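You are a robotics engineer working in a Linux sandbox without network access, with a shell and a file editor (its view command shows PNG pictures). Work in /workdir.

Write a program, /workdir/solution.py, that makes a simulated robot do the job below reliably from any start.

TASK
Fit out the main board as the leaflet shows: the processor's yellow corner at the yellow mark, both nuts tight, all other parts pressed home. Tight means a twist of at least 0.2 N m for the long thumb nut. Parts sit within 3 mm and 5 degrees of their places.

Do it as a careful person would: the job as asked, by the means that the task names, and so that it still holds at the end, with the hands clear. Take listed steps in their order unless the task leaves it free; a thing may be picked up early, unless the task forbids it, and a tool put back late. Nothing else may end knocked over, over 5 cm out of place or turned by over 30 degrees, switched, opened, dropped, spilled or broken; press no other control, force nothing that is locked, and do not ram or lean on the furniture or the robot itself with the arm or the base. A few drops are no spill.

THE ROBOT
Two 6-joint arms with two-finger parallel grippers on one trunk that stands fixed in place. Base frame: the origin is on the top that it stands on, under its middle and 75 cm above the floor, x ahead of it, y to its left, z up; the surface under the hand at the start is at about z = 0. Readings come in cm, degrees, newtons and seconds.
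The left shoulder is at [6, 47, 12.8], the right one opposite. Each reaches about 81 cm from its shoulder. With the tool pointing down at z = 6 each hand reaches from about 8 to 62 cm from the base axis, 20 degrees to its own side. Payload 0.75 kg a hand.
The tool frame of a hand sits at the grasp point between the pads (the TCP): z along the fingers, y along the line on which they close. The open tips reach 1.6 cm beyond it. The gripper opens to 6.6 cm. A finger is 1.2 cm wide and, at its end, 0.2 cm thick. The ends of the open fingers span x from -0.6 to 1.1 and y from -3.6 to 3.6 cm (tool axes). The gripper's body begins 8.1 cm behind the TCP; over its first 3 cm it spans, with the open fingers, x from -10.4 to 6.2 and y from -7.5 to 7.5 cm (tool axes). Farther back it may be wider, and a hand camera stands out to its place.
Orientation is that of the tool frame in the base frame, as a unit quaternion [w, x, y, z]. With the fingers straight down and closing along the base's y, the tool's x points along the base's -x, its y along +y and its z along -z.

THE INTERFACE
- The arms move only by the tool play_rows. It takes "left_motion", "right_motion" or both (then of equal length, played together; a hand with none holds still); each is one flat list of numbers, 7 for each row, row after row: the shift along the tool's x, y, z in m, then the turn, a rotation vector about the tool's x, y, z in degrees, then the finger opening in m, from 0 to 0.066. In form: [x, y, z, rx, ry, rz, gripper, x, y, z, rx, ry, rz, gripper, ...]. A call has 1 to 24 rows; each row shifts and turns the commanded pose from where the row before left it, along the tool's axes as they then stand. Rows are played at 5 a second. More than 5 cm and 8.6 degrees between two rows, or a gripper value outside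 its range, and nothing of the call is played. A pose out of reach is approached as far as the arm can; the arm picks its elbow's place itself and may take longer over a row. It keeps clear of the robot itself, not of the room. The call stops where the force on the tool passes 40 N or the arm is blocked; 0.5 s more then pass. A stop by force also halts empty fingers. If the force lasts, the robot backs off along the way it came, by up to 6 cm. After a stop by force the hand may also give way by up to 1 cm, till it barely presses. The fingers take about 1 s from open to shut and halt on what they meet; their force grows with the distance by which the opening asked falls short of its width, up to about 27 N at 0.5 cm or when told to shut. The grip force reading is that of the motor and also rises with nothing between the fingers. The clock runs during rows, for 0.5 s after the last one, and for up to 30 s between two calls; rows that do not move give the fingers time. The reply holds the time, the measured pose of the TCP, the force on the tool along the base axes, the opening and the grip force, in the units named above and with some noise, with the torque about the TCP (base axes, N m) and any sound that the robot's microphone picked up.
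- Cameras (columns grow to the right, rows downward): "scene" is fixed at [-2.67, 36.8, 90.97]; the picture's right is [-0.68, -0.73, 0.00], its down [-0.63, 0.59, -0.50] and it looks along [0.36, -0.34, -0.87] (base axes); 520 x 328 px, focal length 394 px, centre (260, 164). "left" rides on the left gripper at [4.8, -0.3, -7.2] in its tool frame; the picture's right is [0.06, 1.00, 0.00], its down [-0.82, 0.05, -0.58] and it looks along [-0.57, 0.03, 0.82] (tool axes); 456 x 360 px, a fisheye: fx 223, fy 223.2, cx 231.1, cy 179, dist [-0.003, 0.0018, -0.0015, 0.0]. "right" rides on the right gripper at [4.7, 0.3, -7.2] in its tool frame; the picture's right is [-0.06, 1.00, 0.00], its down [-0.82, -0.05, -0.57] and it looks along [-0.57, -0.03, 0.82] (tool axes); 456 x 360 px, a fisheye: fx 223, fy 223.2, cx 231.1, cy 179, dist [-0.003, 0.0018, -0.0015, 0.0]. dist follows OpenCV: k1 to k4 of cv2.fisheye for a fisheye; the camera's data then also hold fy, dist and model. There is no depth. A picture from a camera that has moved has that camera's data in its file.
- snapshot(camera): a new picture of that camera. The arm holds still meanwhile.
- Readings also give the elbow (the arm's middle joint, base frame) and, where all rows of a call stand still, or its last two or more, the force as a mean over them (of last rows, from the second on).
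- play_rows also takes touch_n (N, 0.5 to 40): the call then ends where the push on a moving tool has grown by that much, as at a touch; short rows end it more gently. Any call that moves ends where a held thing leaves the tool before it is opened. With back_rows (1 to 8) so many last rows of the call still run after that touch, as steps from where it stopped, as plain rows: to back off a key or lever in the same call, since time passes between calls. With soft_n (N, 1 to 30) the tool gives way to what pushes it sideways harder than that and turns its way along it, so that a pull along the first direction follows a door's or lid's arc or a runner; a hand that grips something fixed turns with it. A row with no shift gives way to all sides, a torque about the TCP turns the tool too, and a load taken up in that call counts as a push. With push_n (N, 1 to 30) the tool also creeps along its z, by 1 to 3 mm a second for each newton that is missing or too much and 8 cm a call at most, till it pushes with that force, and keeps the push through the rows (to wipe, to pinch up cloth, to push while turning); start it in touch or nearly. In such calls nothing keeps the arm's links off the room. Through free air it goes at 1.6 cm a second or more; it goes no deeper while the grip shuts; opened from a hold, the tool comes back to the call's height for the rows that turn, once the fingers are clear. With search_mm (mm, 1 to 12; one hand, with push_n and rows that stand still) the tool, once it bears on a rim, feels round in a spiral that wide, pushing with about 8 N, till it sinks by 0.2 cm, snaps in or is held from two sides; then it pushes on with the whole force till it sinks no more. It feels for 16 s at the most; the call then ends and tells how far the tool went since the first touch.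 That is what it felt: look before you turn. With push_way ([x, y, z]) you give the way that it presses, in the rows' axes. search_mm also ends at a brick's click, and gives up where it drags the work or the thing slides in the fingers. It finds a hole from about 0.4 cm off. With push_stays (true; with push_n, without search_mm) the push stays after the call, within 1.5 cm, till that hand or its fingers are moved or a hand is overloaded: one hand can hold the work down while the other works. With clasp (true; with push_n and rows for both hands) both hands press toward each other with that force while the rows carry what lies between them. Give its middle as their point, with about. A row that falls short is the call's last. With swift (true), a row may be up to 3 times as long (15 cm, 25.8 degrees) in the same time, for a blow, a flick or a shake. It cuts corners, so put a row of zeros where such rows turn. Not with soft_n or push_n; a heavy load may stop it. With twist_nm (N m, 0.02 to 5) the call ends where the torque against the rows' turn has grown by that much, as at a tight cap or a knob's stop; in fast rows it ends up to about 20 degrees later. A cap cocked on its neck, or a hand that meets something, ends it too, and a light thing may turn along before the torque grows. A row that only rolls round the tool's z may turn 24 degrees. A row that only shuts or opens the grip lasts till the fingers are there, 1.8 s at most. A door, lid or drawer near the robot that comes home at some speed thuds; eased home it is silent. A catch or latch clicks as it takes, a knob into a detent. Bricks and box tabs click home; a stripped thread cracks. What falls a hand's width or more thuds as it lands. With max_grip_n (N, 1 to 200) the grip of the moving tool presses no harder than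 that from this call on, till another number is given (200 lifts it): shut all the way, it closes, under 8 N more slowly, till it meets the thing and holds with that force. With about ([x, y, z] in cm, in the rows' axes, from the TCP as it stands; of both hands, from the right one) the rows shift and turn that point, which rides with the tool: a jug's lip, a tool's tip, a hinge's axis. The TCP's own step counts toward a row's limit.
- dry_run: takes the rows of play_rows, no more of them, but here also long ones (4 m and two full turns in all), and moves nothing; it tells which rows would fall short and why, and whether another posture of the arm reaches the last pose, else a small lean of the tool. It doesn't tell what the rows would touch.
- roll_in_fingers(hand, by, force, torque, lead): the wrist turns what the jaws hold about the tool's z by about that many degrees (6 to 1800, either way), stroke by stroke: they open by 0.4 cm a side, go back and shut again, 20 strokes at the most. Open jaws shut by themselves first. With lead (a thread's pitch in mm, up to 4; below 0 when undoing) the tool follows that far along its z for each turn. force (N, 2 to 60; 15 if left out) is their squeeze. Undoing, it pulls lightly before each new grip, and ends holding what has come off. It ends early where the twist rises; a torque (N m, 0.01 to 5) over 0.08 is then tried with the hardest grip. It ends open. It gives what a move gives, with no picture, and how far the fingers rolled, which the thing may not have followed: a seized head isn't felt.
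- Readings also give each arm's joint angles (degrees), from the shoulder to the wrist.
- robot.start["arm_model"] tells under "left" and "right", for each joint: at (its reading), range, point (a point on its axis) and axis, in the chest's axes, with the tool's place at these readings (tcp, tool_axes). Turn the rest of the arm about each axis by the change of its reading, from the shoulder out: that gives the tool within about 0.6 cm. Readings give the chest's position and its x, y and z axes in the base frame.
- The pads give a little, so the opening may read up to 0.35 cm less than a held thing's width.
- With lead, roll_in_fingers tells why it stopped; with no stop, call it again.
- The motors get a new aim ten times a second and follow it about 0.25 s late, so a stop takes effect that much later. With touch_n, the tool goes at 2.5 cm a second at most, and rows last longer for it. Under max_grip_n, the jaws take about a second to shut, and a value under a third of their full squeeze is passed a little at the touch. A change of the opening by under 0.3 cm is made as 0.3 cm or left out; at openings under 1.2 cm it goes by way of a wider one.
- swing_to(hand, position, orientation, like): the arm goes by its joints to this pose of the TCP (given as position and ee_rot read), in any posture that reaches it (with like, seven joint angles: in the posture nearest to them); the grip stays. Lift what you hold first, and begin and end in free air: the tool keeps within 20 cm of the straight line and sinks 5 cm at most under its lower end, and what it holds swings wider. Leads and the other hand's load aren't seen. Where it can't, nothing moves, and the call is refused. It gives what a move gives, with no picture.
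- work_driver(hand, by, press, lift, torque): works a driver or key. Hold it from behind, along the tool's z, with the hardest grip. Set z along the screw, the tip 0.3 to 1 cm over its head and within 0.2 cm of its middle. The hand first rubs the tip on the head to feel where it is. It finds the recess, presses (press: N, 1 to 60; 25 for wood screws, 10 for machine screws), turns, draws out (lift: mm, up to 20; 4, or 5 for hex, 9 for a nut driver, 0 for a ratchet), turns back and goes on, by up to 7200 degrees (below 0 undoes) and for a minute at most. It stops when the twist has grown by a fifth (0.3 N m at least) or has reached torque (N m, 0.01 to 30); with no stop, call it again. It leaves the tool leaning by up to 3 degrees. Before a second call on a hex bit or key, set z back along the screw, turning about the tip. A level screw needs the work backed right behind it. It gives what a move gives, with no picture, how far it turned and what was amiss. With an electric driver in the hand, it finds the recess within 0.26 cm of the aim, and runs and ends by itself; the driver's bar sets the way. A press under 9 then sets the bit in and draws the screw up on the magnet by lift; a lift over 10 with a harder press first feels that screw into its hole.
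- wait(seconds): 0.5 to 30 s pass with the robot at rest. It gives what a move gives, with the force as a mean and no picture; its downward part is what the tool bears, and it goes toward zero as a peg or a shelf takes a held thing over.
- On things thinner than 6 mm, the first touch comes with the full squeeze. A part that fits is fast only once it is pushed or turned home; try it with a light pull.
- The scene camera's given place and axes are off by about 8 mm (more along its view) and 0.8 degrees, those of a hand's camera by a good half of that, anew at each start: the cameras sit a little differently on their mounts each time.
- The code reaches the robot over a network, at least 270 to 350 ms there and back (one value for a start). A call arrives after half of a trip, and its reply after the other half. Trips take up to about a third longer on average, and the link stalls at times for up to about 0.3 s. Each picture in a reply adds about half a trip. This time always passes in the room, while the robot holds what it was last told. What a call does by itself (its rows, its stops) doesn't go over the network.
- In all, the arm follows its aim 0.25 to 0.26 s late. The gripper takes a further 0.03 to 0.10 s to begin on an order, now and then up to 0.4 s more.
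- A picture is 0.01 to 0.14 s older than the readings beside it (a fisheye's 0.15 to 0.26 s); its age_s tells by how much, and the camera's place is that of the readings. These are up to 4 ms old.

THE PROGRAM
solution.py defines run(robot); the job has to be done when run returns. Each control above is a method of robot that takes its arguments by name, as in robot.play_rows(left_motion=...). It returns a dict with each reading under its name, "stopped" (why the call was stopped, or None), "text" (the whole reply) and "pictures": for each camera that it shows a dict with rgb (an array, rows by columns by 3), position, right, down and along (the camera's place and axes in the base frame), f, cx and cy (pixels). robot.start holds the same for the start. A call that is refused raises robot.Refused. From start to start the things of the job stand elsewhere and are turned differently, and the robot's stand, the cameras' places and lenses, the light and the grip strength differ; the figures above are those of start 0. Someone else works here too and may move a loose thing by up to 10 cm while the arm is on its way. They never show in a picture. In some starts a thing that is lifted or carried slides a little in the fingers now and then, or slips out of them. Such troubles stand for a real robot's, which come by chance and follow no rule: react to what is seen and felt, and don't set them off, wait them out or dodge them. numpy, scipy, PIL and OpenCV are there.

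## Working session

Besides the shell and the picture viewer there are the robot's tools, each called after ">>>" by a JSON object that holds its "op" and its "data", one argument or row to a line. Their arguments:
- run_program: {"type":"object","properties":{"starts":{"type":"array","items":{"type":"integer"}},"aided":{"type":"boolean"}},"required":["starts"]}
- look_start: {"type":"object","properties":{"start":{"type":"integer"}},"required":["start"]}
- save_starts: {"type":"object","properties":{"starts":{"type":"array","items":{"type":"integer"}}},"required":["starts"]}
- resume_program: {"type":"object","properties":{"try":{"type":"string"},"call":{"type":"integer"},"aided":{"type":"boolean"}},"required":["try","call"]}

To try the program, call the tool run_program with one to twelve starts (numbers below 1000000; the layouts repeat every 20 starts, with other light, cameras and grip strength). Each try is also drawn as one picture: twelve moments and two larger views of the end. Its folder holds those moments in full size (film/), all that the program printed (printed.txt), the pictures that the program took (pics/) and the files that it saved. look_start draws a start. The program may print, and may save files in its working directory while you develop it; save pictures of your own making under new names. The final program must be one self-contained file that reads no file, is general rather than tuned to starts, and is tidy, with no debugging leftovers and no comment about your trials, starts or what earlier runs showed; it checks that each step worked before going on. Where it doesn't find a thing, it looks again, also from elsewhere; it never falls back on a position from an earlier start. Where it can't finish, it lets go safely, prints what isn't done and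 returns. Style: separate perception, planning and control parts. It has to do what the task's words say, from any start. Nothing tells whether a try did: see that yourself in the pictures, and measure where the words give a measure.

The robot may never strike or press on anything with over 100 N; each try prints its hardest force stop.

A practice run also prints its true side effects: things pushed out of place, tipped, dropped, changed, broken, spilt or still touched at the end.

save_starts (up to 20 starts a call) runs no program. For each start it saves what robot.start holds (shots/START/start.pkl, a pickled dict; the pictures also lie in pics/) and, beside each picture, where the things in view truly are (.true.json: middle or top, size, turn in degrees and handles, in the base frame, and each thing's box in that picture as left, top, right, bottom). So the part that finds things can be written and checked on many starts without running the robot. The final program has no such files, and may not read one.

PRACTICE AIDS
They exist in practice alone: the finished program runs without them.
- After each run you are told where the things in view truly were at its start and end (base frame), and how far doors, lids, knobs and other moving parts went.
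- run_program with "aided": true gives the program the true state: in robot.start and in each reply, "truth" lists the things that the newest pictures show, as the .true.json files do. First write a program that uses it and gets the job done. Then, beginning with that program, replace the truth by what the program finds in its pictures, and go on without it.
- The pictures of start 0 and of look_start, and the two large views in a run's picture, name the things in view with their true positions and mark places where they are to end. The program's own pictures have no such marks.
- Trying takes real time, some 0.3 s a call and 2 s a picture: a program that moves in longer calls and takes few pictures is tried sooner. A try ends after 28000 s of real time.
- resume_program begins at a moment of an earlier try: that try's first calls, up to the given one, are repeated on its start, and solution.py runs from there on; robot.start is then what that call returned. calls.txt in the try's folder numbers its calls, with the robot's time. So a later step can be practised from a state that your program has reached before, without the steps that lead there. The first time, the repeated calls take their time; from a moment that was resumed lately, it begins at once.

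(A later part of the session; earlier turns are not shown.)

View /workdir/v/m0.png

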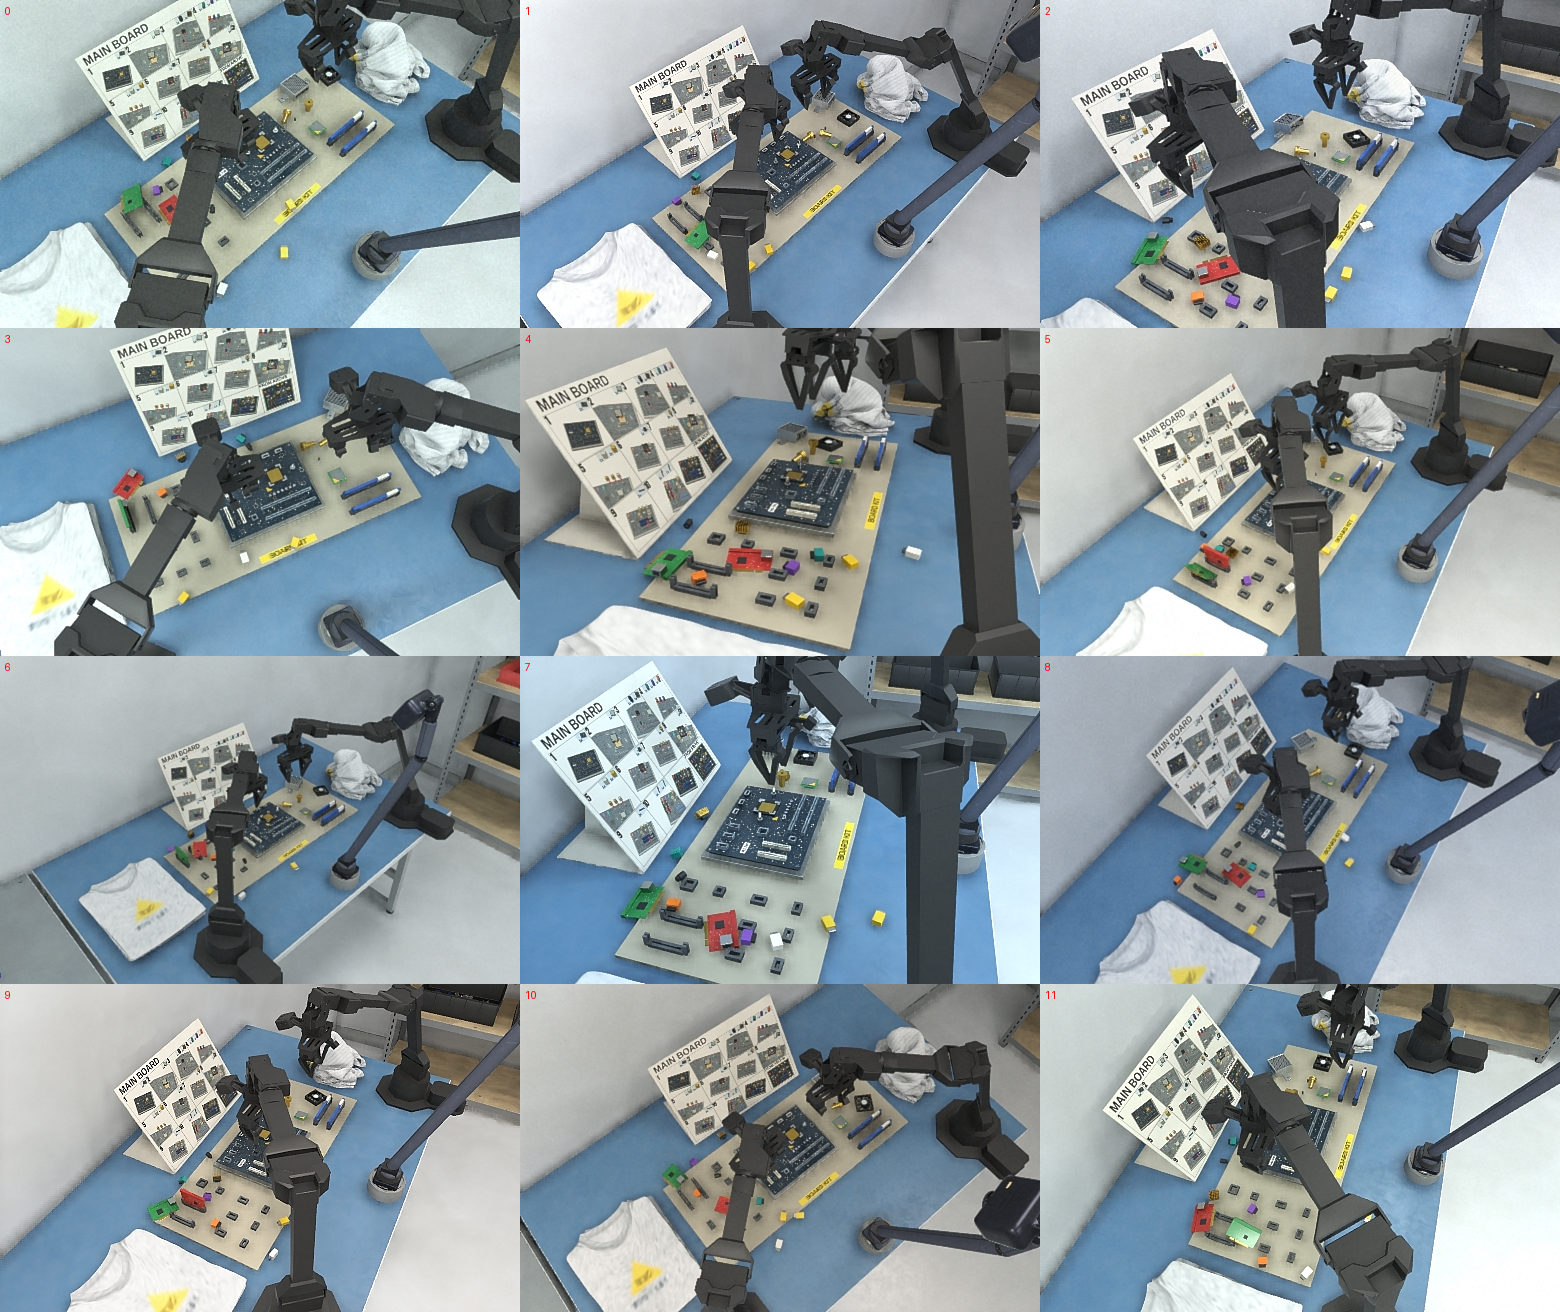

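View /workdir/v/m1.png

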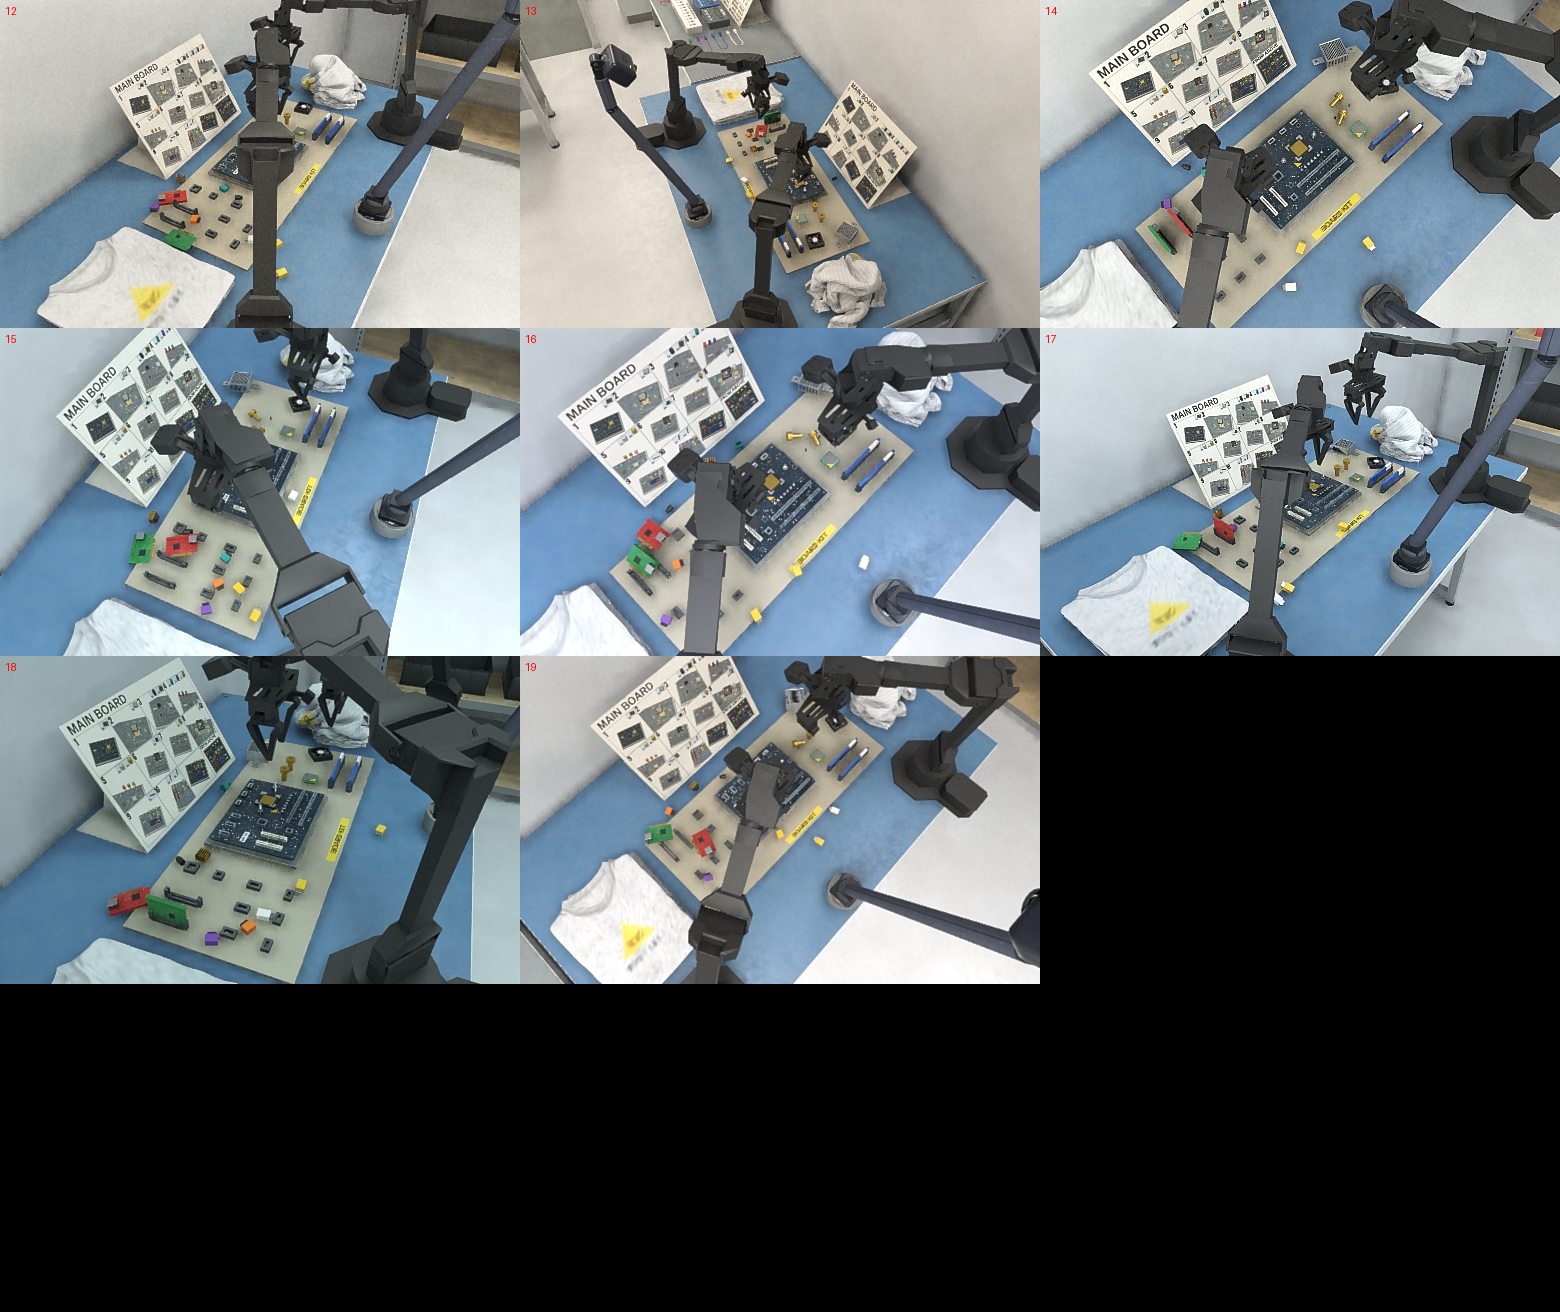

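```bash
cd /workdir && cat > solution.py <<'EOF'
import numpy as np, time, os, sys
from scipy.spatial.transform import Rotation as Rot
def q2R(q): return Rot.from_quat([q[1],q[2],q[3],q[0]]).as_matrix()
def R2q(R):
    q=Rot.from_matrix(R).as_quat(); return [q[3],q[0],q[1],q[2]]
DOWN=np.diag([-1.,1,-1])
def rz(d): return Rot.from_euler('z',d,degrees=True).as_matrix()
def ry(d): return Rot.from_euler('y',d,degrees=True).as_matrix()
def run(robot):
    print(os.getcwd(), os.cpu_count(), sys.version, os.listdir('.'))
    print([a for a in dir(robot) if not a.startswith('_')])
    print(robot.start.get('truth'))
    t=time.time()
    r=robot.play_rows(left_motion=[0,0,-0.02,0,0,0,0.066]*3)
    print(time.time()-t, r.keys(), r['text'], list(r['pictures'].keys()))
    t=time.time()
    r=robot.snapshot(camera='left')
    print(time.time()-t, r.keys(), r['text'], list(r['pictures'].keys()))
    t=time.time()
    r=robot.dry_run(left_motion=[-0.5,0,0,0,0,0,0.066])
    print(time.time()-t, r.keys(), r['text'])
    r=robot.swing_to(hand='left',position=[25,30,25],orientation=R2q(DOWN))
    print(time.time()-t, r.keys(), r['text'])
    for p,a in [([45,-6,24],-25),([48,6,24],-25)]:
        t=time.time()
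        r=robot.swing_to(hand='right',position=p,orientation=R2q(ry(a)@DOWN))
        print(time.time()-t, r['text'])
        r=robot.snapshot(camera='right')
        r=robot.snapshot(camera='scene')
    print(r['truth'])
EOF
```

```text
(no output)
```

>>> {"op": "run_program", "data": {
  "starts": [0],
  "aided": true
}}

```text
start 0: the program crashed; ended at 7 s after 8 calls; force stops 0; side effects: none; picture: runs/002_start0/film.png
truly, at the start (base frame, cm): processor middle [33.6, -16.5, 1.9], turned -90.0 degrees; heat sink middle [47.8, -22.0, 2.3], turned -90.0 degrees; processor fan middle [44.4, -33.2, 1.6], turned 83.0 degrees; long thumb nut middle [42.2, -12.9, 1.8], turned 117.0 degrees; blue memory module middle [28.0, -22.0, 2.6], turned -90.0 degrees; long thumb nut middle [40.0, -19.7, 2.7], turned -90.0 degrees; blue memory module middle [23.4, -22.0, 2.6], turned -90.0 degrees; green network card middle [49.5, 32.8, 2.4], turned -168.0 degrees; red sound card middle [40.7, 27.3, 1.5], turned 84.0 degrees; chipset cooler middle [54.4, 10.9, 1.1], turned 148.0 degrees; black beeper middle [34.7, 19.7, 1.5], turned 50.0 degrees; orange firmware module middle [34.6, 32.6, 1.5], turned -106.0 degrees; purple security module middle [47.8, 26.5, 1.5], turned -114.0 degrees; teal flash module middle [53.7, 20.1, 0.8], turned 39.0 degrees; yellow loopback plug middle [15.2, 14.1, 0.6], turned -133.0 degrees; yellow loopback plug middle [22.1, 5.0, 1.4], turned 77.0 degrees
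truly, at the end (base frame, cm): processor middle [33.6, -16.5, 1.9], turned -90.0 degrees; heat sink middle [47.8, -22.0, 2.3], turned -90.0 degrees; processor fan middle [44.4, -33.2, 1.6], turned 83.0 degrees; long thumb nut middle [42.2, -12.9, 1.8], turned 117.0 degrees; blue memory module middle [28.0, -22.0, 2.6], turned -90.0 degrees; long thumb nut middle [40.0, -19.7, 2.7], turned -90.0 degrees; blue memory module middle [23.4, -22.0, 2.6], turned -90.0 degrees; green network card middle [49.5, 32.8, 2.4], turned -168.0 degrees; red sound card middle [40.7, 27.3, 1.5], turned 84.0 degrees; chipset cooler middle [54.4, 10.9, 1.1], turned 148.0 degrees; black beeper middle [34.7, 19.7, 1.5], turned 50.0 degrees; orange firmware module middle [34.6, 32.6, 1.5], turned -106.0 degrees; purple security module middle [47.8, 26.5, 1.5], turned -114.0 degrees; teal flash module middle [53.7, 20.1, 0.8], turned 39.0 degrees; yellow loopback plug middle [15.2, 14.1, 0.6], turned -133.0 degrees; yellow loopback plug middle [22.1, 5.0, 1.4], turned 77.0 degrees
: row 1 (row 1: joint 5 at its end (1 is at the shoulder); short by 38.7 cm and 0.0 degrees; no clear posture reaches the last pose from here)
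2.0870110988616943 dict_keys(['stopped', 'text', 'time_s', 'left_position', 'left_ee_rot', 'left_force', 'left_ft_torque', 'left_width', 'left_grip_force', 'left_joint angles', 'left_elbow', 'right_position', 'right_ee_rot', 'right_force', 'right_ft_torque', 'right_width', 'right_grip_force', 'right_joint angles', 'right_elbow', 'chest position', 'chest axes', 'truth', 'pictures']) time_s: 4.0
left_position: [25.02, 29.79, 24.57]
left_ee_rot: [-0.006, 0.0, 1.0, 0.008]
left_force: [5.9, -6.8, 5.5]
left_ft_torque: [0.16, 0.17, 0.0]
left_width: 6.59
left_grip_force: 0.0
left_joint angles: [42.2, -18.6, 0.0, 105.9, -0.1, 93.9, 42.2]
left_elbow: [3.09, 49.61, 43.12]
right_position: [32.41, -13.85, 27.27]
right_ee_rot: [-0.003, -0.003, 1.0, -0.005]
right_force: [0.1, 0.1, -0.3]
right_ft_torque: [0.08, 0.02, -0.02]
right_width: 6.59
right_grip_force: 0.1
right_joint angles: [51.4, 14.9, 0.0, 61.6, 0.0, 104.2, 51.1]
right_elbow: [14.38, -36.51, 40.3]
chest position: [0.0, 0.0, 12.79]
chest axes: [[1.0, 0.0, 0.0], [0.0, 1.0, 0.0], [0.0, 0.0, 1.0]]
1.1080853939056396 time_s: 5.5
left_position: [25.0, 29.86, 24.52]
left_ee_rot: [-0.007, -0.001, 1.0, 0.008]
left_force: [6.2, -6.1, 4.2]
left_ft_torque: [0.14, 0.22, 0.01]
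left_width: 6.59
left_grip_force: 0.2
left_joint angles: [42.2, -18.7, 0.0, 106.1, -0.1, 93.9, 42.1]
left_elbow: [3.11, 49.69, 43.07]
right_position: [44.89, -6.25, 23.02]
right_ee_rot: [0.205, -0.001, 0.979, -0.007]
right_force: [-13.0, -15.7, -7.8]
right_ft_torque: [-0.19, 0.28, -0.08]
right_width: 6.59
right_grip_force: 0.0
right_joint angles: [53.0, 35.8, 0.0, 39.3, -19.1, 90.8, 50.2]
right_elbow: [19.51, -29.11, 33.68]
chest position: [0.0, 0.0, 12.79]
chest axes: [[1.0, 0.0, 0.0], [0.0, 1.0, 0.0], [0.0, 0.0, 1.0]]
Traceback (most recent call last):
  File "solution.py", line 26, in run
    r=robot.swing_to(hand='right',position=p,orientation=R2q(ry(a)@DOWN))
Refused: it found no way there; nothing moved
```

```bash
cd /workdir && ls -R runs/002_start0 | head -40; head -c 6000 runs/002_start0/printed.txt; cat runs/002_start0/calls.txt
```

```text
runs/002_start0:
calls.txt
film
film.png
pics
printed.txt
solution.py

runs/002_start0/film:
00_0s.png
01_0s.png
02_6s.png
03_6s.png
04_6s.png
05_6s.png
06_6s.png
07_6s.png
08_6s.png
09_6s.png
10_7s.png
11_7s.png

runs/002_start0/pics:
000_left.json
000_left.png
000_right.json
000_right.png
000_scene.json
000_scene.png
002_left.json
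002_left.png
007_right.json
007_right.png
008_scene.json
008_scene.png
/workdir/runs/002_start0 2 3.13.15 (main, Aug  5 2026, 12:25:43) [GCC 15.3.0] ['.link', 'solution.py', 'printed.txt', 'pics']
['Refused', 'start']
[{'name': 'processor', 'centre': [33.6, -16.5, 1.9], 'size': [3.8, 3.8, 0.5], 'yaw': -90.0, 'tilt': 0, 'foot_top_z': [1.6, 2.1]}, {'name': 'heat sink', 'centre': [47.8, -22.0, 2.3], 'size': [12.0, 6.0, 3.0], 'yaw': -90.0, 'tilt': 0, 'foot_top_z': [0.8, 3.8]}, {'name': 'processor fan', 'centre': [44.4, -33.2, 1.6], 'size': [5.4, 5.4, 1.5], 'yaw': 83.0, 'tilt': 0, 'foot_top_z': [0.8, 2.3]}, {'name': 'long thumb nut', 'centre': [42.2, -12.9, 1.8], 'size': [2.3, 2.3, 3.7], 'yaw': 117.0, 'tilt': 80, 'foot_top_z': [0.3, 3.2]}, {'name': 'blue memory module', 'centre': [28.0, -22.0, 2.6], 'size': [13.3, 0.7, 3.3], 'yaw': -90.0, 'tilt': 0, 'foot_top_z': [1.0, 4.3]}, {'name': 'long thumb nut', 'centre': [40.0, -19.7, 2.7], 'size': [2.3, 2.3, 3.7], 'yaw': -90.0, 'tilt': 0, 'foot_top_z': [0.8, 4.5]}, {'name': 'blue memory module', 'centre': [23.4, -22.0, 2.6], 'size': [13.3, 0.7, 3.3], 'yaw': -90.0, 'tilt': 0, 'foot_top_z': [1.0, 4.3]}, {'name': 'green network card', 'centre': [49.5, 32.8, 2.4], 'size': [1.7, 7.6, 5.4], 'yaw': -168.0, 'tilt': 79, 'foot_top_z': [0.1, 4.8]}, {'name': 'red sound card', 'centre': [40.7, 27.3, 1.5], 'size': [1.7, 7.6, 5.4], 'yaw': 84.0, 'tilt': 87, 'foot_top_z': [0.5, 2.5]}, {'name': 'chipset cooler', 'centre': [54.4, 10.9, 1.1], 'size': [2.4, 2.4, 2.1], 'yaw': 148.0, 'tilt': 0, 'foot_top_z': [0.0, 2.1]}, {'name': 'black beeper', 'centre': [34.7, 19.7, 1.5], 'size': [1.4, 1.4, 2.1], 'yaw': 50.0, 'tilt': 90, 'foot_top_z': [0.7, 2.3]}, {'name': 'orange firmware module', 'centre': [34.6, 32.6, 1.5], 'size': [1.4, 2.2, 2.3], 'yaw': -106.0, 'tilt':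 90, 'foot_top_z': [0.8, 2.2]}, {'name': 'purple security module', 'centre': [47.8, 26.5, 1.5], 'size': [1.4, 2.2, 2.3], 'yaw': -114.0, 'tilt': 90, 'foot_top_z': [0.8, 2.2]}, {'name': 'teal flash module', 'centre': [53.7, 20.1, 0.8], 'size': [1.4, 2.2, 2.3], 'yaw': 39.0, 'tilt': 59, 'foot_top_z': [-0.4, 2.0]}, {'name': 'yellow loopback plug', 'centre': [15.2, 14.1, 0.6], 'size': [1.7, 1.2, 3.1], 'yaw': -133.0, 'tilt': 90, 'foot_top_z': [0.0, 1.2]}, {'name': 'yellow loopback plug', 'centre': [22.1, 5.0, 1.4], 'size': [1.7, 1.2, 3.1], 'yaw': 77.0, 'tilt': 90, 'foot_top_z': [0.8, 2.0]}]
1.0216162204742432 dict_keys(['stopped', 'text', 'time_s', 'left_position', 'left_ee_rot', 'left_force', 'left_ft_torque', 'left_width', 'left_grip_force', 'left_joint angles', 'left_elbow', 'right_position', 'right_ee_rot', 'right_force', 'right_ft_torque', 'right_width', 'right_grip_force', 'right_joint angles', 'right_elbow', "left joints allow a turn about the tool's z of", 'chest position', 'chest axes', 'truth', 'pictures']) time_s: 1.3
left_position: [31.34, 16.05, 28.7]
left_ee_rot: [-0.003, 0.001, 1.0, 0.005]
left_force: [-8.2, 10.0, -7.8]
left_ft_torque: [-0.22, -0.04, -0.02]
left_width: 6.59
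left_grip_force: 0.2
left_joint angles: [50.7, 10.3, 0.0, 65.4, -0.1, 105.1, 50.5]
left_elbow: [13.09, 38.29, 41.28]
right_position: [32.41, -13.85, 27.28]
right_ee_rot: [-0.003, -0.003, 1.0, -0.005]
right_force: [0.3, 0.4, 0.8]
right_ft_torque: [0.09, 0.01, -0.02]
right_width: 6.59
right_grip_force: 0.1
right_joint angles: [51.4, 14.9, 0.0, 61.6, 0.0, 104.2, 51.1]
right_elbow: [14.38, -36.51, 40.3]
left joints allow a turn about the tool's z of: [220.0, -120.0]
chest position: [0.0, 0.0, 12.79]
chest axes: [[1.0, 0.0, 0.0], [0.0, 1.0, 0.0], [0.0, 0.0, 1.0]] []
1.6922941207885742 dict_keys(['stopped', 'text', 'taken', 'truth', 'pictures']) taken ['left']
0.5424904823303223 dict_keys(['stopped', 'text', 'left hand would fall short', 'truth', 'pictures']) left hand would fall short: row 1 (row 1: joint 5 at its end (1 is at the shoulder); short by 38.7 cm and 0.0 degrees; no clear posture reaches the last pose from here)
2.0870110988616943 dict_keys(['stopped', 'text', 'time_s', 'left_position', 'left_ee_rot', 'left_force', 'left_ft_torque', 'left_width', 'left_grip_force', 'left_joint angles', 'left_elbow', 'right_position', 'right_ee_rot', 'right_force', 'right_ft_torque', 'right_width', 'right_grip_force', 'right_joint angles', 'right_elbow', 'chest position', 'chest axes', 'truth', 'pictures']) time_s: 4.0
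left_position: [25.02, 29.79, 24.57]
left_ee_rot: [-0.006, 0.0, 1.0, 0.008]
left_force: [5.9, -6.8, 5.5]
left_ft_torque: [0.16, 0.17, 0.0]
left_width: 6.59
left_grip_force: 0.0
left_joint angles: [42.2, -18.6, 0.0, 105.9, -0.1, 93.9, 42.2]
left_elbow: [3.09, 49.61, 43.12]
right_position: [32.41, -13.85, 27.27]
right_ee_rot: [-0.003, -0.003, 1.0, -0.005]
right_force: [0.1, 0.1, -0.3]
right_ft_torque: [0.08, 0.02, -0.02]
right_width: 6.59
right_grip_force: 0.1
right_joint angles: [51.4, 14.9, 0.0, 61.6, 0.0, 104.2, 51.1]
right_elbow: [14.38, -36.51, 40.3]
chest position: [0.0, 0.0, 12.79]
chest axes: [[1.0, 0.0, 0.0], [0.0, 1.0, 0.0], [0.0, 0.0, 1.0]]
1.1080853939056396 time_s: 5.5
left_position: [25.0, 29.86, 24.52]
left_ee_rot: [-0.007, -0.001, 1.0, 0.008]
left_force: [6.2, -6.1, 4.2]
left_ft_torque: [0.14, 0.22, 0.01]
left_width: 6.59
left_grip_force: 0.2
left_joint angles: [42.2, -18.7, 0.0, 106.1, -0.1, 93.9, 42.1]
left_elbow: [3.11, 49.69, 43.07]
right_position: [44.89, -6.25, 23.02]
right_ee_rot: [0.205, -0.001, 0.979, -0.007]
right_force: [-13.0, -15.7, -7.8]
right_ft_torque: [-0.19, 0.28, -0.08]
right_width: 6.59
right_grip_force: 0.0
right_joint angles: [53.0, 35.8, 0.0, 39.3, -19.1, 90.8, 50.2]
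right_elbow: [19.51, -29.11, 33.68]
chest position: [0.0, 0.0, 12.79]
chest axes: [[1.0, 0.0, 0.0], [0.0, 1.0, 0.0], [0.0, 0.0, 1.0]]
Traceback (most recent call last):
  File "solution.py", line 26, in run
    r=robot.swing_to(hand='right',position=p,orientation=R2q(ry(a)@DOWN))
2 1.6 s snapshot
3 2.2 s dry_run
4 4.0 s swing_to
5 5.5 s swing_to
6 5.9 s snapshot
7 6.4 s snapshot
```

View /workdir/runs/002_start0/film.png

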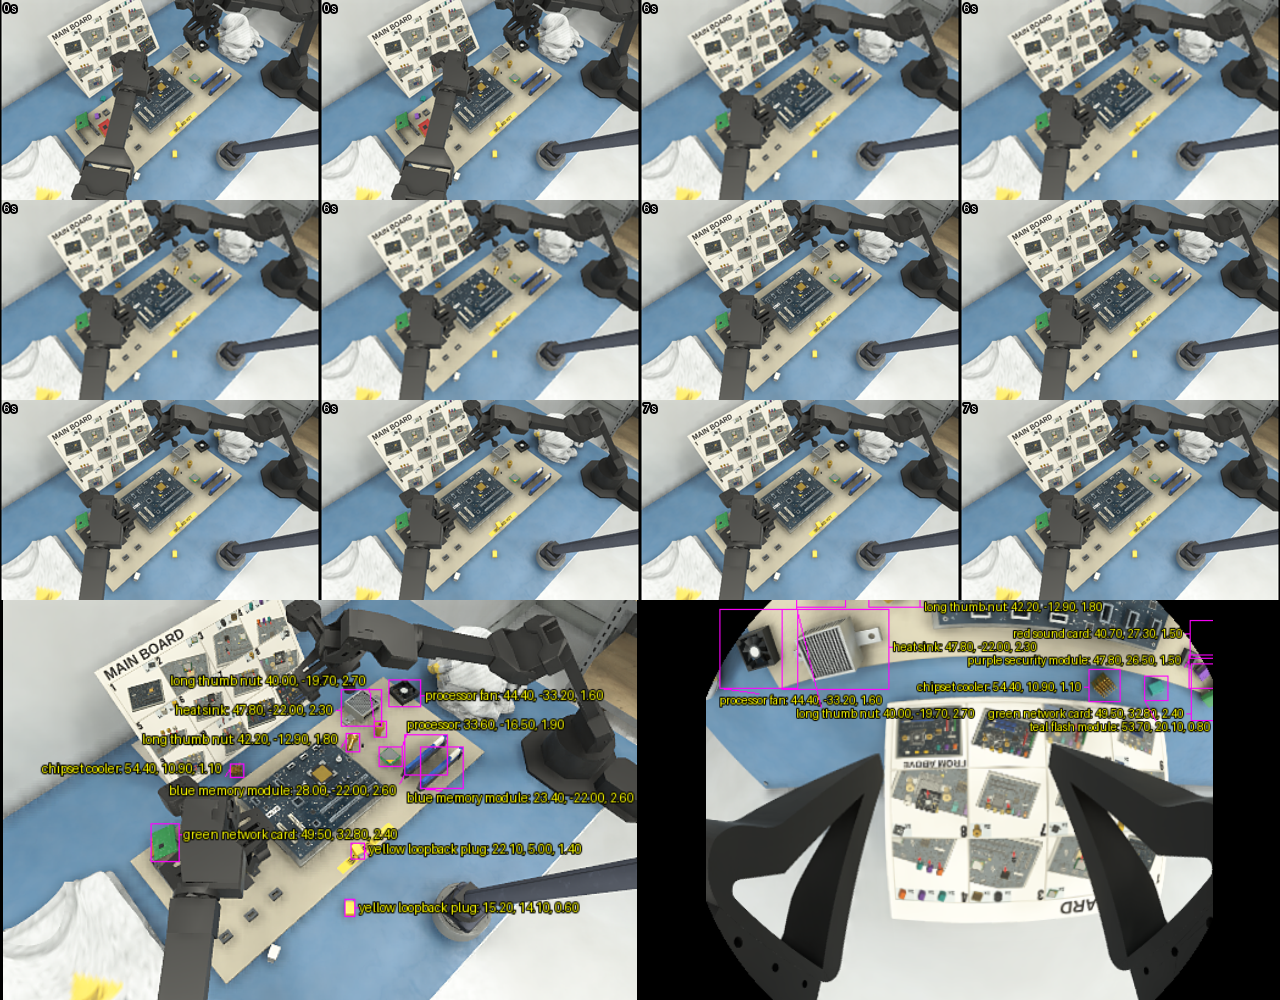

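```bash
mkdir -p /workdir/dev && cd /workdir && cat > dev/base.py <<'EOF'
import numpy as np, time, pickle, os
from scipy.spatial.transform import Rotation as Rot
def q2R(q): return Rot.from_quat([q[1],q[2],q[3],q[0]]).as_matrix()
def R2q(R):
    q=Rot.from_matrix(R).as_quat(); return [float(q[3]),float(q[0]),float(q[1]),float(q[2])]
DOWN=np.diag([-1.,1,-1])
def rot(v):
    v=np.asarray(v,float); a=np.linalg.norm(v)
    if a<1e-12: return np.eye(3)
    k=v/a; K=np.array([[0,-k[2],k[1]],[k[2],0,-k[0]],[-k[1],k[0],0]])
    return np.eye(3)+np.sin(a)*K+(1-np.cos(a))*K@K
def logR(R): return Rot.from_matrix(R).as_rotvec()
def rx(d): return rot([np.radians(d),0,0])
def ry(d): return rot([0,np.radians(d),0])
def rz(d): return rot([0,0,np.radians(d)])
def T(R=np.eye(3),p=(0,0,0)):
    M=np.eye(4); M[:3,:3]=R; M[:3,3]=p; return M
def inv(M):
    return T(M[:3,:3].T,-M[:3,:3].T@M[:3,3])
IDX=[0,1,3,4,5,6]
class Chain:
    def __init__(s,m,chest):
        s.at=np.radians(np.array(m['at'])[IDX]); s.rng=np.radians(np.array(m['range'])[IDX])
        s.pt=np.array(m['point'])[IDX]+chest; s.ax=np.array(m['axis'])[IDX]; s.ax/=np.linalg.norm(s.ax,axis=1)[:,None]
        s.M=T(Rot.from_matrix(np.array(m['tool_axes']).T).as_matrix(),np.array(m['tcp'])+chest)
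    def fk(s,q,jac=False):
        A=np.eye(4); P=[];W=[]
        for i in range(6):
            P.append(A[:3,:3]@s.pt[i]+A[:3,3]); W.append(A[:3,:3]@s.ax[i])
            R=rot(s.ax[i]*(q[i]-s.at[i])); A=A@T(R,s.pt[i]-R@s.pt[i])
        M=A@s.M
        if not jac: return M
        P=np.array(P);W=np.array(W)
        return M,np.vstack([np.cross(W,M[:3,3]-P).T,W.T]),P
    def ik(s,M,q0,it=60):
        q=np.array(q0,float)
        for _ in range(it):
            C,J,_p=s.fk(q,True)
            e=np.r_[M[:3,3]-C[:3,3],20*logR(M[:3,:3]@C[:3,:3].T)]
            if np.linalg.norm(e)<1e-3: break
            J[3:]*=20
            d=np.linalg.solve(J.T@J+0.3*np.eye(6),J.T@e)
            d*=min(1,0.4/np.abs(d).max()); q=np.clip(q+d,s.rng[:,0],s.rng[:,1])
        return q,np.linalg.norm(e)
class Arm:
    def __init__(s,robot,side,log):
        s.robot=robot;s.side=side;s.log=log
        s.chain=Chain(robot.start['arm_model'][side],np.array(robot.start['chest position'])) if 'arm_model' in robot.start else Chain(pickle.load(open('/workdir/shots/0/start.pkl','rb'))['arm_model'][side],np.array([0,0,12.79]))
        s.upd(robot.start); s.cmd=s.pose.copy(); s.grip=0.066
    def upd(s,r):
        s.r=r; k=s.side
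        s.pose=T(q2R(r[k+'_ee_rot']),r[k+'_position']); s.q=np.radians(np.array(r[k+'_joint angles'])[IDX])
        s.force=np.array(r[k+'_force']); s.width=r[k+'_width']
    def rows(s,A,B,step=3.,turn=8.,grip=None):
        n=max(1,int(np.ceil(np.linalg.norm(B[:3,3]-A[:3,3])/step)),int(np.ceil(np.degrees(np.linalg.norm(logR(A[:3,:3].T@B[:3,:3])))/turn)))
        w=logR(A[:3,:3].T@B[:3,:3]); out=[]; P=A
        for i in range(1,n+1):
            Q=T(A[:3,:3]@rot(w*i/n),A[:3,3]+(B[:3,3]-A[:3,3])*i/n); D=inv(P)@Q; P=Q
            out.append([*(D[:3,3]/100),*np.degrees(logR(D[:3,:3])),s.grip])
        return out
    def play(s,rows,**kw):
        for i in range(0,len(rows),24):
            r=s.robot.play_rows(**{s.side+'_motion':[float(x) for row in rows[i:i+24] for x in row]},**kw); s.upd(r)
            s.log.append(('play',s.side,rows[i:i+24],kw,{k:v for k,v in r.items() if k!='pictures'}))
            if r['stopped']: print('STOP',r['stopped']); break
        return r
    def move(s,B,step=3.,**kw):
        r=s.play(s.rows(s.cmd,B,step)+[[0,0,0,0,0,0,s.grip]],**kw); s.cmd=B.copy(); return r
    def setgrip(s,w,**kw):
        s.grip=w/100; return s.play([[0,0,0,0,0,0,s.grip]]*2,**kw)
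    def swing(s,B,like=None):
        kw={} if like is None else {'like':[float(x) for x in np.insert(np.degrees(like),2,0)]}
        r=s.robot.swing_to(hand=s.side,position=[float(x) for x in B[:3,3]],orientation=R2q(B[:3,:3]),**kw); s.upd(r); s.cmd=B.copy()
        s.log.append(('swing',s.side,B,kw,{k:v for k,v in r.items() if k!='pictures'})); return r
    def snap(s,tag=''):
        r=s.robot.snapshot(camera=s.side); p=r['pictures'][s.side]
        s.log.append(('snap',s.side,tag,p,dict(pose=s.pose.copy(),q=s.q.copy(),cmd=s.cmd.copy(),width=s.width,truth=r.get('truth')))); return p
def save(log,name='log.pkl'): pickle.dump(log,open(name,'wb'))
EOF
cat > /tmp/t.py <<'EOF'
import sys; sys.path.insert(0,'/workdir/dev')
from base import *
np.set_printoptions(precision=3,suppress=True,linewidth=150)
s=pickle.load(open('/workdir/shots/0/start.pkl','rb'))
for k in range(0,20,3):
  s2=pickle.load(open(f'/workdir/shots/{k}/start.pkl','rb'))
  for side in ['left','right']:
    c=Chain(s2['arm_model'][side],np.array(s2['chest position']))
    M,J,P=c.fk(np.radians([0,0,90,0,0,0]),True)
    print(k,side,s2['chest position'],P[[1,2,4]].ravel(),M[:3,3],np.degrees(logR(M[:3,:3])))
    p=s2['pictures'][side]; Tt=T(q2R(s2[side+'_ee_rot']),s2[side+'_position'])
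    C=inv(Tt)@T(np.c_[p['right'],p['down'],p['along']],p['position'])
    print('    cam',C[:3,3],np.degrees(logR(C[:3,:3])),p['f'],p['fy'],p['cx'],p['cy'],p['dist'], 'read-model',(c.M[:3,3]-Tt[:3,3]))
EOF
python3 /tmp/t.py; pip list 2>/dev/null | head -40; which gcc cc g++
```

```text
0 left [0.0, 0.0, 12.79] [ 6.    47.    12.79  11.957 46.999 42.795 41.953 47.006 42.797] [61.935 47.003 42.813] [-0.037 89.951 -0.035]
    cam [ 4.776 -0.293 -7.156] [-28.052 -26.443  83.637] 223.0 223.2 231.1 179.0 [-0.003  0.002 -0.002  0.   ] read-model [ 0.    0.   -0.01]
0 right [0.0, 0.0, 12.79] [  6.    -47.     12.79   11.959 -46.997  42.79   41.952 -47.004  42.794] [ 61.924 -46.997  42.801] [ 0.036 89.951  0.045]
    cam [ 4.712  0.265 -7.275] [-26.728 -28.54   90.267] 223.0 223.2 231.1 179.0 [-0.003  0.002 -0.002  0.   ] read-model [ 0.03 -0.01 -0.02]
3 left [-0.0, -0.02, 12.8] [ 6.    46.98  12.8   11.958 46.983 42.808 41.953 46.984 42.805] [61.926 46.981 42.809] [-0.039 89.956 -0.044]
    cam [ 4.76  -0.282 -7.166] [-28.055 -26.39   83.549] 223.0 223.2 231.1 179.0 [-0.003  0.002 -0.002  0.   ] read-model [-0.02 -0.02 -0.02]
3 right [-0.0, -0.02, 12.8] [  6.    -47.02   12.8    11.954 -47.02   42.801  41.957 -47.02   42.807] [ 61.939 -47.023  42.82 ] [ 0.033 89.951  0.039]
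    cam [ 4.762  0.281 -7.267] [-26.859 -28.525  90.205] 223.0 223.2 231.1 179.0 [-0.003  0.002 -0.002  0.   ] read-model [ 0.   -0.03  0.01]
6 left [0.02, 0.0, 12.79] [ 6.02  47.    12.79  11.978 47.    42.798 41.971 47.007 42.795] [61.943 47.008 42.798] [-0.041 89.958 -0.035]
    cam [ 4.756 -0.296 -7.185] [-28.135 -26.385  83.654] 223.0 223.2 231.1 179.0 [-0.003  0.002 -0.002  0.   ] read-model [ 0.02  0.   -0.01]
6 right [0.02, 0.0, 12.79] [  6.02  -47.     12.79   11.975 -46.999  42.789  41.974 -47.003  42.791] [ 61.947 -47.001  42.796] [ 0.039 89.949  0.047]
    cam [ 4.731  0.256 -7.297] [-26.91  -28.519  90.354] 223.0 223.2 231.1 179.0 [-0.003  0.002 -0.002  0.   ] read-model [ 0.02  0.   -0.01]
9 left [0.0, 0.01, 12.81] [ 6.    47.01  12.81  11.955 47.008 42.814 41.956 47.008 42.813] [61.928 47.001 42.815] [-0.043 89.958 -0.045]
    cam [ 4.786 -0.263 -7.175] [-27.986 -26.378  83.671] 223.0 223.2 231.1 179.0 [-0.003  0.002 -0.002  0.   ] read-model [-0.02  0.03  0.  ]
9 right [0.0, 0.01, 12.81] [  6.    -46.99   12.81   11.953 -46.989  42.815  41.956 -46.985  42.802] [ 61.928 -46.997  42.805] [ 0.031 89.963  0.031]
    cam [ 4.757  0.297 -7.277] [-26.827 -28.469  90.256] 223.0 223.2 231.1 179.0 [-0.003  0.002 -0.002  0.   ] read-model [0.   0.02 0.  ]
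12 left [-0.01, -0.01, 12.8] [ 5.99  46.99  12.8   11.946 46.984 42.804 41.942 46.992 42.805] [61.915 46.982 42.815] [-0.034 89.959 -0.04 ]
    cam [ 4.761 -0.273 -7.177] [-27.976 -26.423  83.675] 223.0 223.2 231.1 179.0 [-0.003  0.002 -0.002  0.   ] read-model [-0.02  0.   -0.01]
12 right [-0.01, -0.01, 12.8] [  5.99  -47.01   12.8    11.942 -47.014  42.803  41.944 -47.006  42.804] [ 61.916 -47.01   42.819] [ 0.039 89.948  0.036]
    cam [ 4.726  0.3   -7.266] [-26.891 -28.546  90.348] 223.0 223.2 231.1 179.0 [-0.003  0.002 -0.002  0.   ] read-model [-0.01 -0.   -0.01]
15 left [0.01, 0.0, 12.79] [ 6.01  47.    12.79  11.964 46.995 42.794 41.966 47.004 42.793] [61.939 46.998 42.797] [-0.043 89.957 -0.038]
    cam [ 4.746 -0.268 -7.157] [-28.104 -26.323  83.634] 223.0 223.2 231.1 179.0 [-0.003  0.002 -0.002  0.   ] read-model [ 0.01  0.02 -0.02]
15 right [0.01, 0.0, 12.79] [  6.01  -47.     12.79   11.965 -47.002  42.796  41.965 -46.998  42.794] [ 61.937 -46.995  42.794] [ 0.028 89.959  0.036]
    cam [ 4.727  0.256 -7.307] [-26.897 -28.493  90.25 ] 223.0 223.2 231.1 179.0 [-0.003  0.002 -0.002  0.   ] read-model [ 0.01 -0.01  0.  ]
18 left [0.02, -0.02, 12.8] [ 6.02  46.98  12.8   11.97  46.979 42.808 41.973 46.984 42.811] [61.955 46.981 42.823] [-0.034 89.94  -0.035]
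    cam [ 4.741 -0.287 -7.196] [-28.    -26.444  83.494] 223.0 223.2 231.1 179.0 [-0.003  0.002 -0.002  0.   ] read-model [ 0.02 -0.02  0.  ]
18 right [0.02, -0.02, 12.8] [  6.02  -47.02   12.8    11.979 -47.02   42.8    41.982 -47.018  42.808] [ 61.964 -47.023  42.813] [ 0.048 89.949  0.036]
    cam [ 4.742  0.277 -7.266] [-26.74  -28.497  90.173] 223.0 223.2 231.1 179.0 [-0.003  0.002 -0.002  0.   ] read-model [ 0.02 -0.03 -0.01]which: no gcc in (/usr/local/sbin:/usr/local/bin:/usr/sbin:/usr/bin:/sbin:/bin)
which: no cc in (/usr/local/sbin:/usr/local/bin:/usr/sbin:/usr/bin:/sbin:/bin)
which: no g++ in (/usr/local/sbin:/usr/local/bin:/usr/sbin:/usr/bin:/sbin:/bin)
```

```bash
cd /workdir && cat >> dev/base.py <<'EOF'
class Cam:
    def __init__(s,p,M=None):
        s.M=T(Rot.from_matrix(np.c_[p['right'],p['down'],p['along']]).as_matrix(),p['position']) if M is None else M
        s.f=np.array([p['f'],p.get('fy',p['f'])]); s.c=np.array([p['cx'],p['cy']]); s.k=p.get('dist'); s.rgb=p.get('rgb')
    def proj_c(s,X):
        X=np.asarray(X,float)
        if s.k is None: return X[...,:2]/X[...,2:]*s.f+s.c
        r=np.hypot(X[...,0],X[...,1])+1e-12; t=np.arctan2(r,X[...,2]); t2=t*t
        d=t*(1+t2*(s.k[0]+t2*(s.k[1]+t2*(s.k[2]+t2*s.k[3]))))
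        return X[...,:2]*(d/r)[...,None]*s.f+s.c
    def proj(s,X): return s.proj_c((np.asarray(X,float)-s.M[:3,3])@s.M[:3,:3])
    def ray_c(s,uv):
        x=(np.asarray(uv,float)-s.c)/s.f
        if s.k is None:
            v=np.concatenate([x,np.ones(x.shape[:-1]+(1,))],-1); return v/np.linalg.norm(v,axis=-1,keepdims=True)
        d=np.linalg.norm(x,axis=-1)+1e-12; t=d.copy()
        for _ in range(4):
            t2=t*t; t=d/(1+t2*(s.k[0]+t2*(s.k[1]+t2*(s.k[2]+t2*s.k[3]))))
        return np.concatenate([x*(np.sin(t)/d)[...,None],np.cos(t)[...,None]],-1)
    def ray(s,uv): return s.ray_c(uv)@s.M[:3,:3].T
    def onz(s,uv,z):
        v=s.ray(uv); return s.M[:3,3]+v*((z-s.M[2,3])/v[...,2])[...,None]
def tri(cams,uvs):
    A=np.zeros((3,3));b=np.zeros(3)
    for c,u in zip(cams,uvs):
        v=c.ray(u);P=np.eye(3)-np.outer(v,v);A+=P;b+=P@c.M[:3,3]
    return np.linalg.solve(A,b)
CAMT={'left':T(rot(np.radians([-28.05,-26.4,83.63])),[4.76,-0.28,-7.17]),'right':T(rot(np.radians([-26.85,-28.52,90.26])),[4.74,0.28,-7.28])}
EOF
cat > /tmp/t.py <<'EOF'
import sys; sys.path.insert(0,'/workdir/dev')
from base import *
np.set_printoptions(precision=2,suppress=True,linewidth=150)
s=pickle.load(open('/workdir/shots/0/start.pkl','rb'))
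S,R,L=[Cam(s['pictures'][k]) for k in ['scene','right','left']]
def un(u,v): return (456-u/3,360-v/3)
print(tri([S,R],[(778/3,236/3),un(700,467)]))
print(tri([S,L],[(432/3,482/3),un(574,418)]))
print(tri([S,R],[(690/3,5/3),un(703,45)]))
# board corners
print(tri([S,R,L],[(730/3,640/3),un(118,884),un(738,917)]))
print(tri([S,R,L],[(946/3,464/3),un(543,960),un(1240,820)]))
print(tri([S,R],[(793/3,334/3),un(553,594)]))
EOF
python3 /tmp/t.py
```

```text
[ 55.33 -17.06   3.18]
[56.49 23.51  0.93]
[ 65.   -16.5   25.61]
[27.42 14.47  5.28]
[27.57 -8.84  5.78]
[44.59 -8.7   5.8 ]
```

```bash
cd /workdir && cat > solution.py <<'EOF'
import sys; sys.path.insert(0,'/workdir/dev')
from base import *
def run(robot):
    log=[]; L=Arm(robot,'left',log); R=Arm(robot,'right',log)
    t0=time.time()
    def go(A,M,tag):
        q,e=A.chain.ik(M,A.q)
        if e>0.1: print('unreach',tag,M[:3,3],e); return
        A.move(M); A.snap(tag); print(tag,round(time.time()-t0),np.round(A.pose[:3,3]-M[:3,3],2),np.round(np.degrees(logR(A.pose[:3,:3]@M[:3,:3].T)),2))
    for A,O,sg in [(L,R,1),(R,L,-1)]:
        O.move(T(DOWN,[25,-sg*32,22]))
        for y in ([17,6] if sg>0 else [-10,0]):
            for x,z,a in [(50,11,-25),(53,20,-30)]:
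                go(A,T(ry(a)@rx(-sg*10)@DOWN,[x,y,z]),'leaf')
        A.move(T(DOWN,[35,sg*12,20]))
        for (x,y,z) in [(36,8,18),(30,2,10),(39,8,9)]:
            for (a,b,c) in [(0,0,0),(30,0,0),(15,-25,0),(-25,0,0),(0,0,-60),(0,0,60),(10,-20,-110)]:
                go(A,T(rz(sg*c)@ry(a)@rx(sg*b)@DOWN if c==0 else rx(sg*b)@ry(a)@rz(sg*c)@DOWN,[x,sg*y,z]),'board')
            A.move(T(DOWN,[35,sg*12,20]))
        A.move(T(ry(-20)@DOWN,[38,sg*30,25]))
        for w in [6.6,4,2,0]:
            A.setgrip(w); A.play([[0,0,0,0,0,0,A.grip]]*4); A.snap('finger')
        A.setgrip(6.6)
        save(log)
EOF
```

```text
(no output)
```

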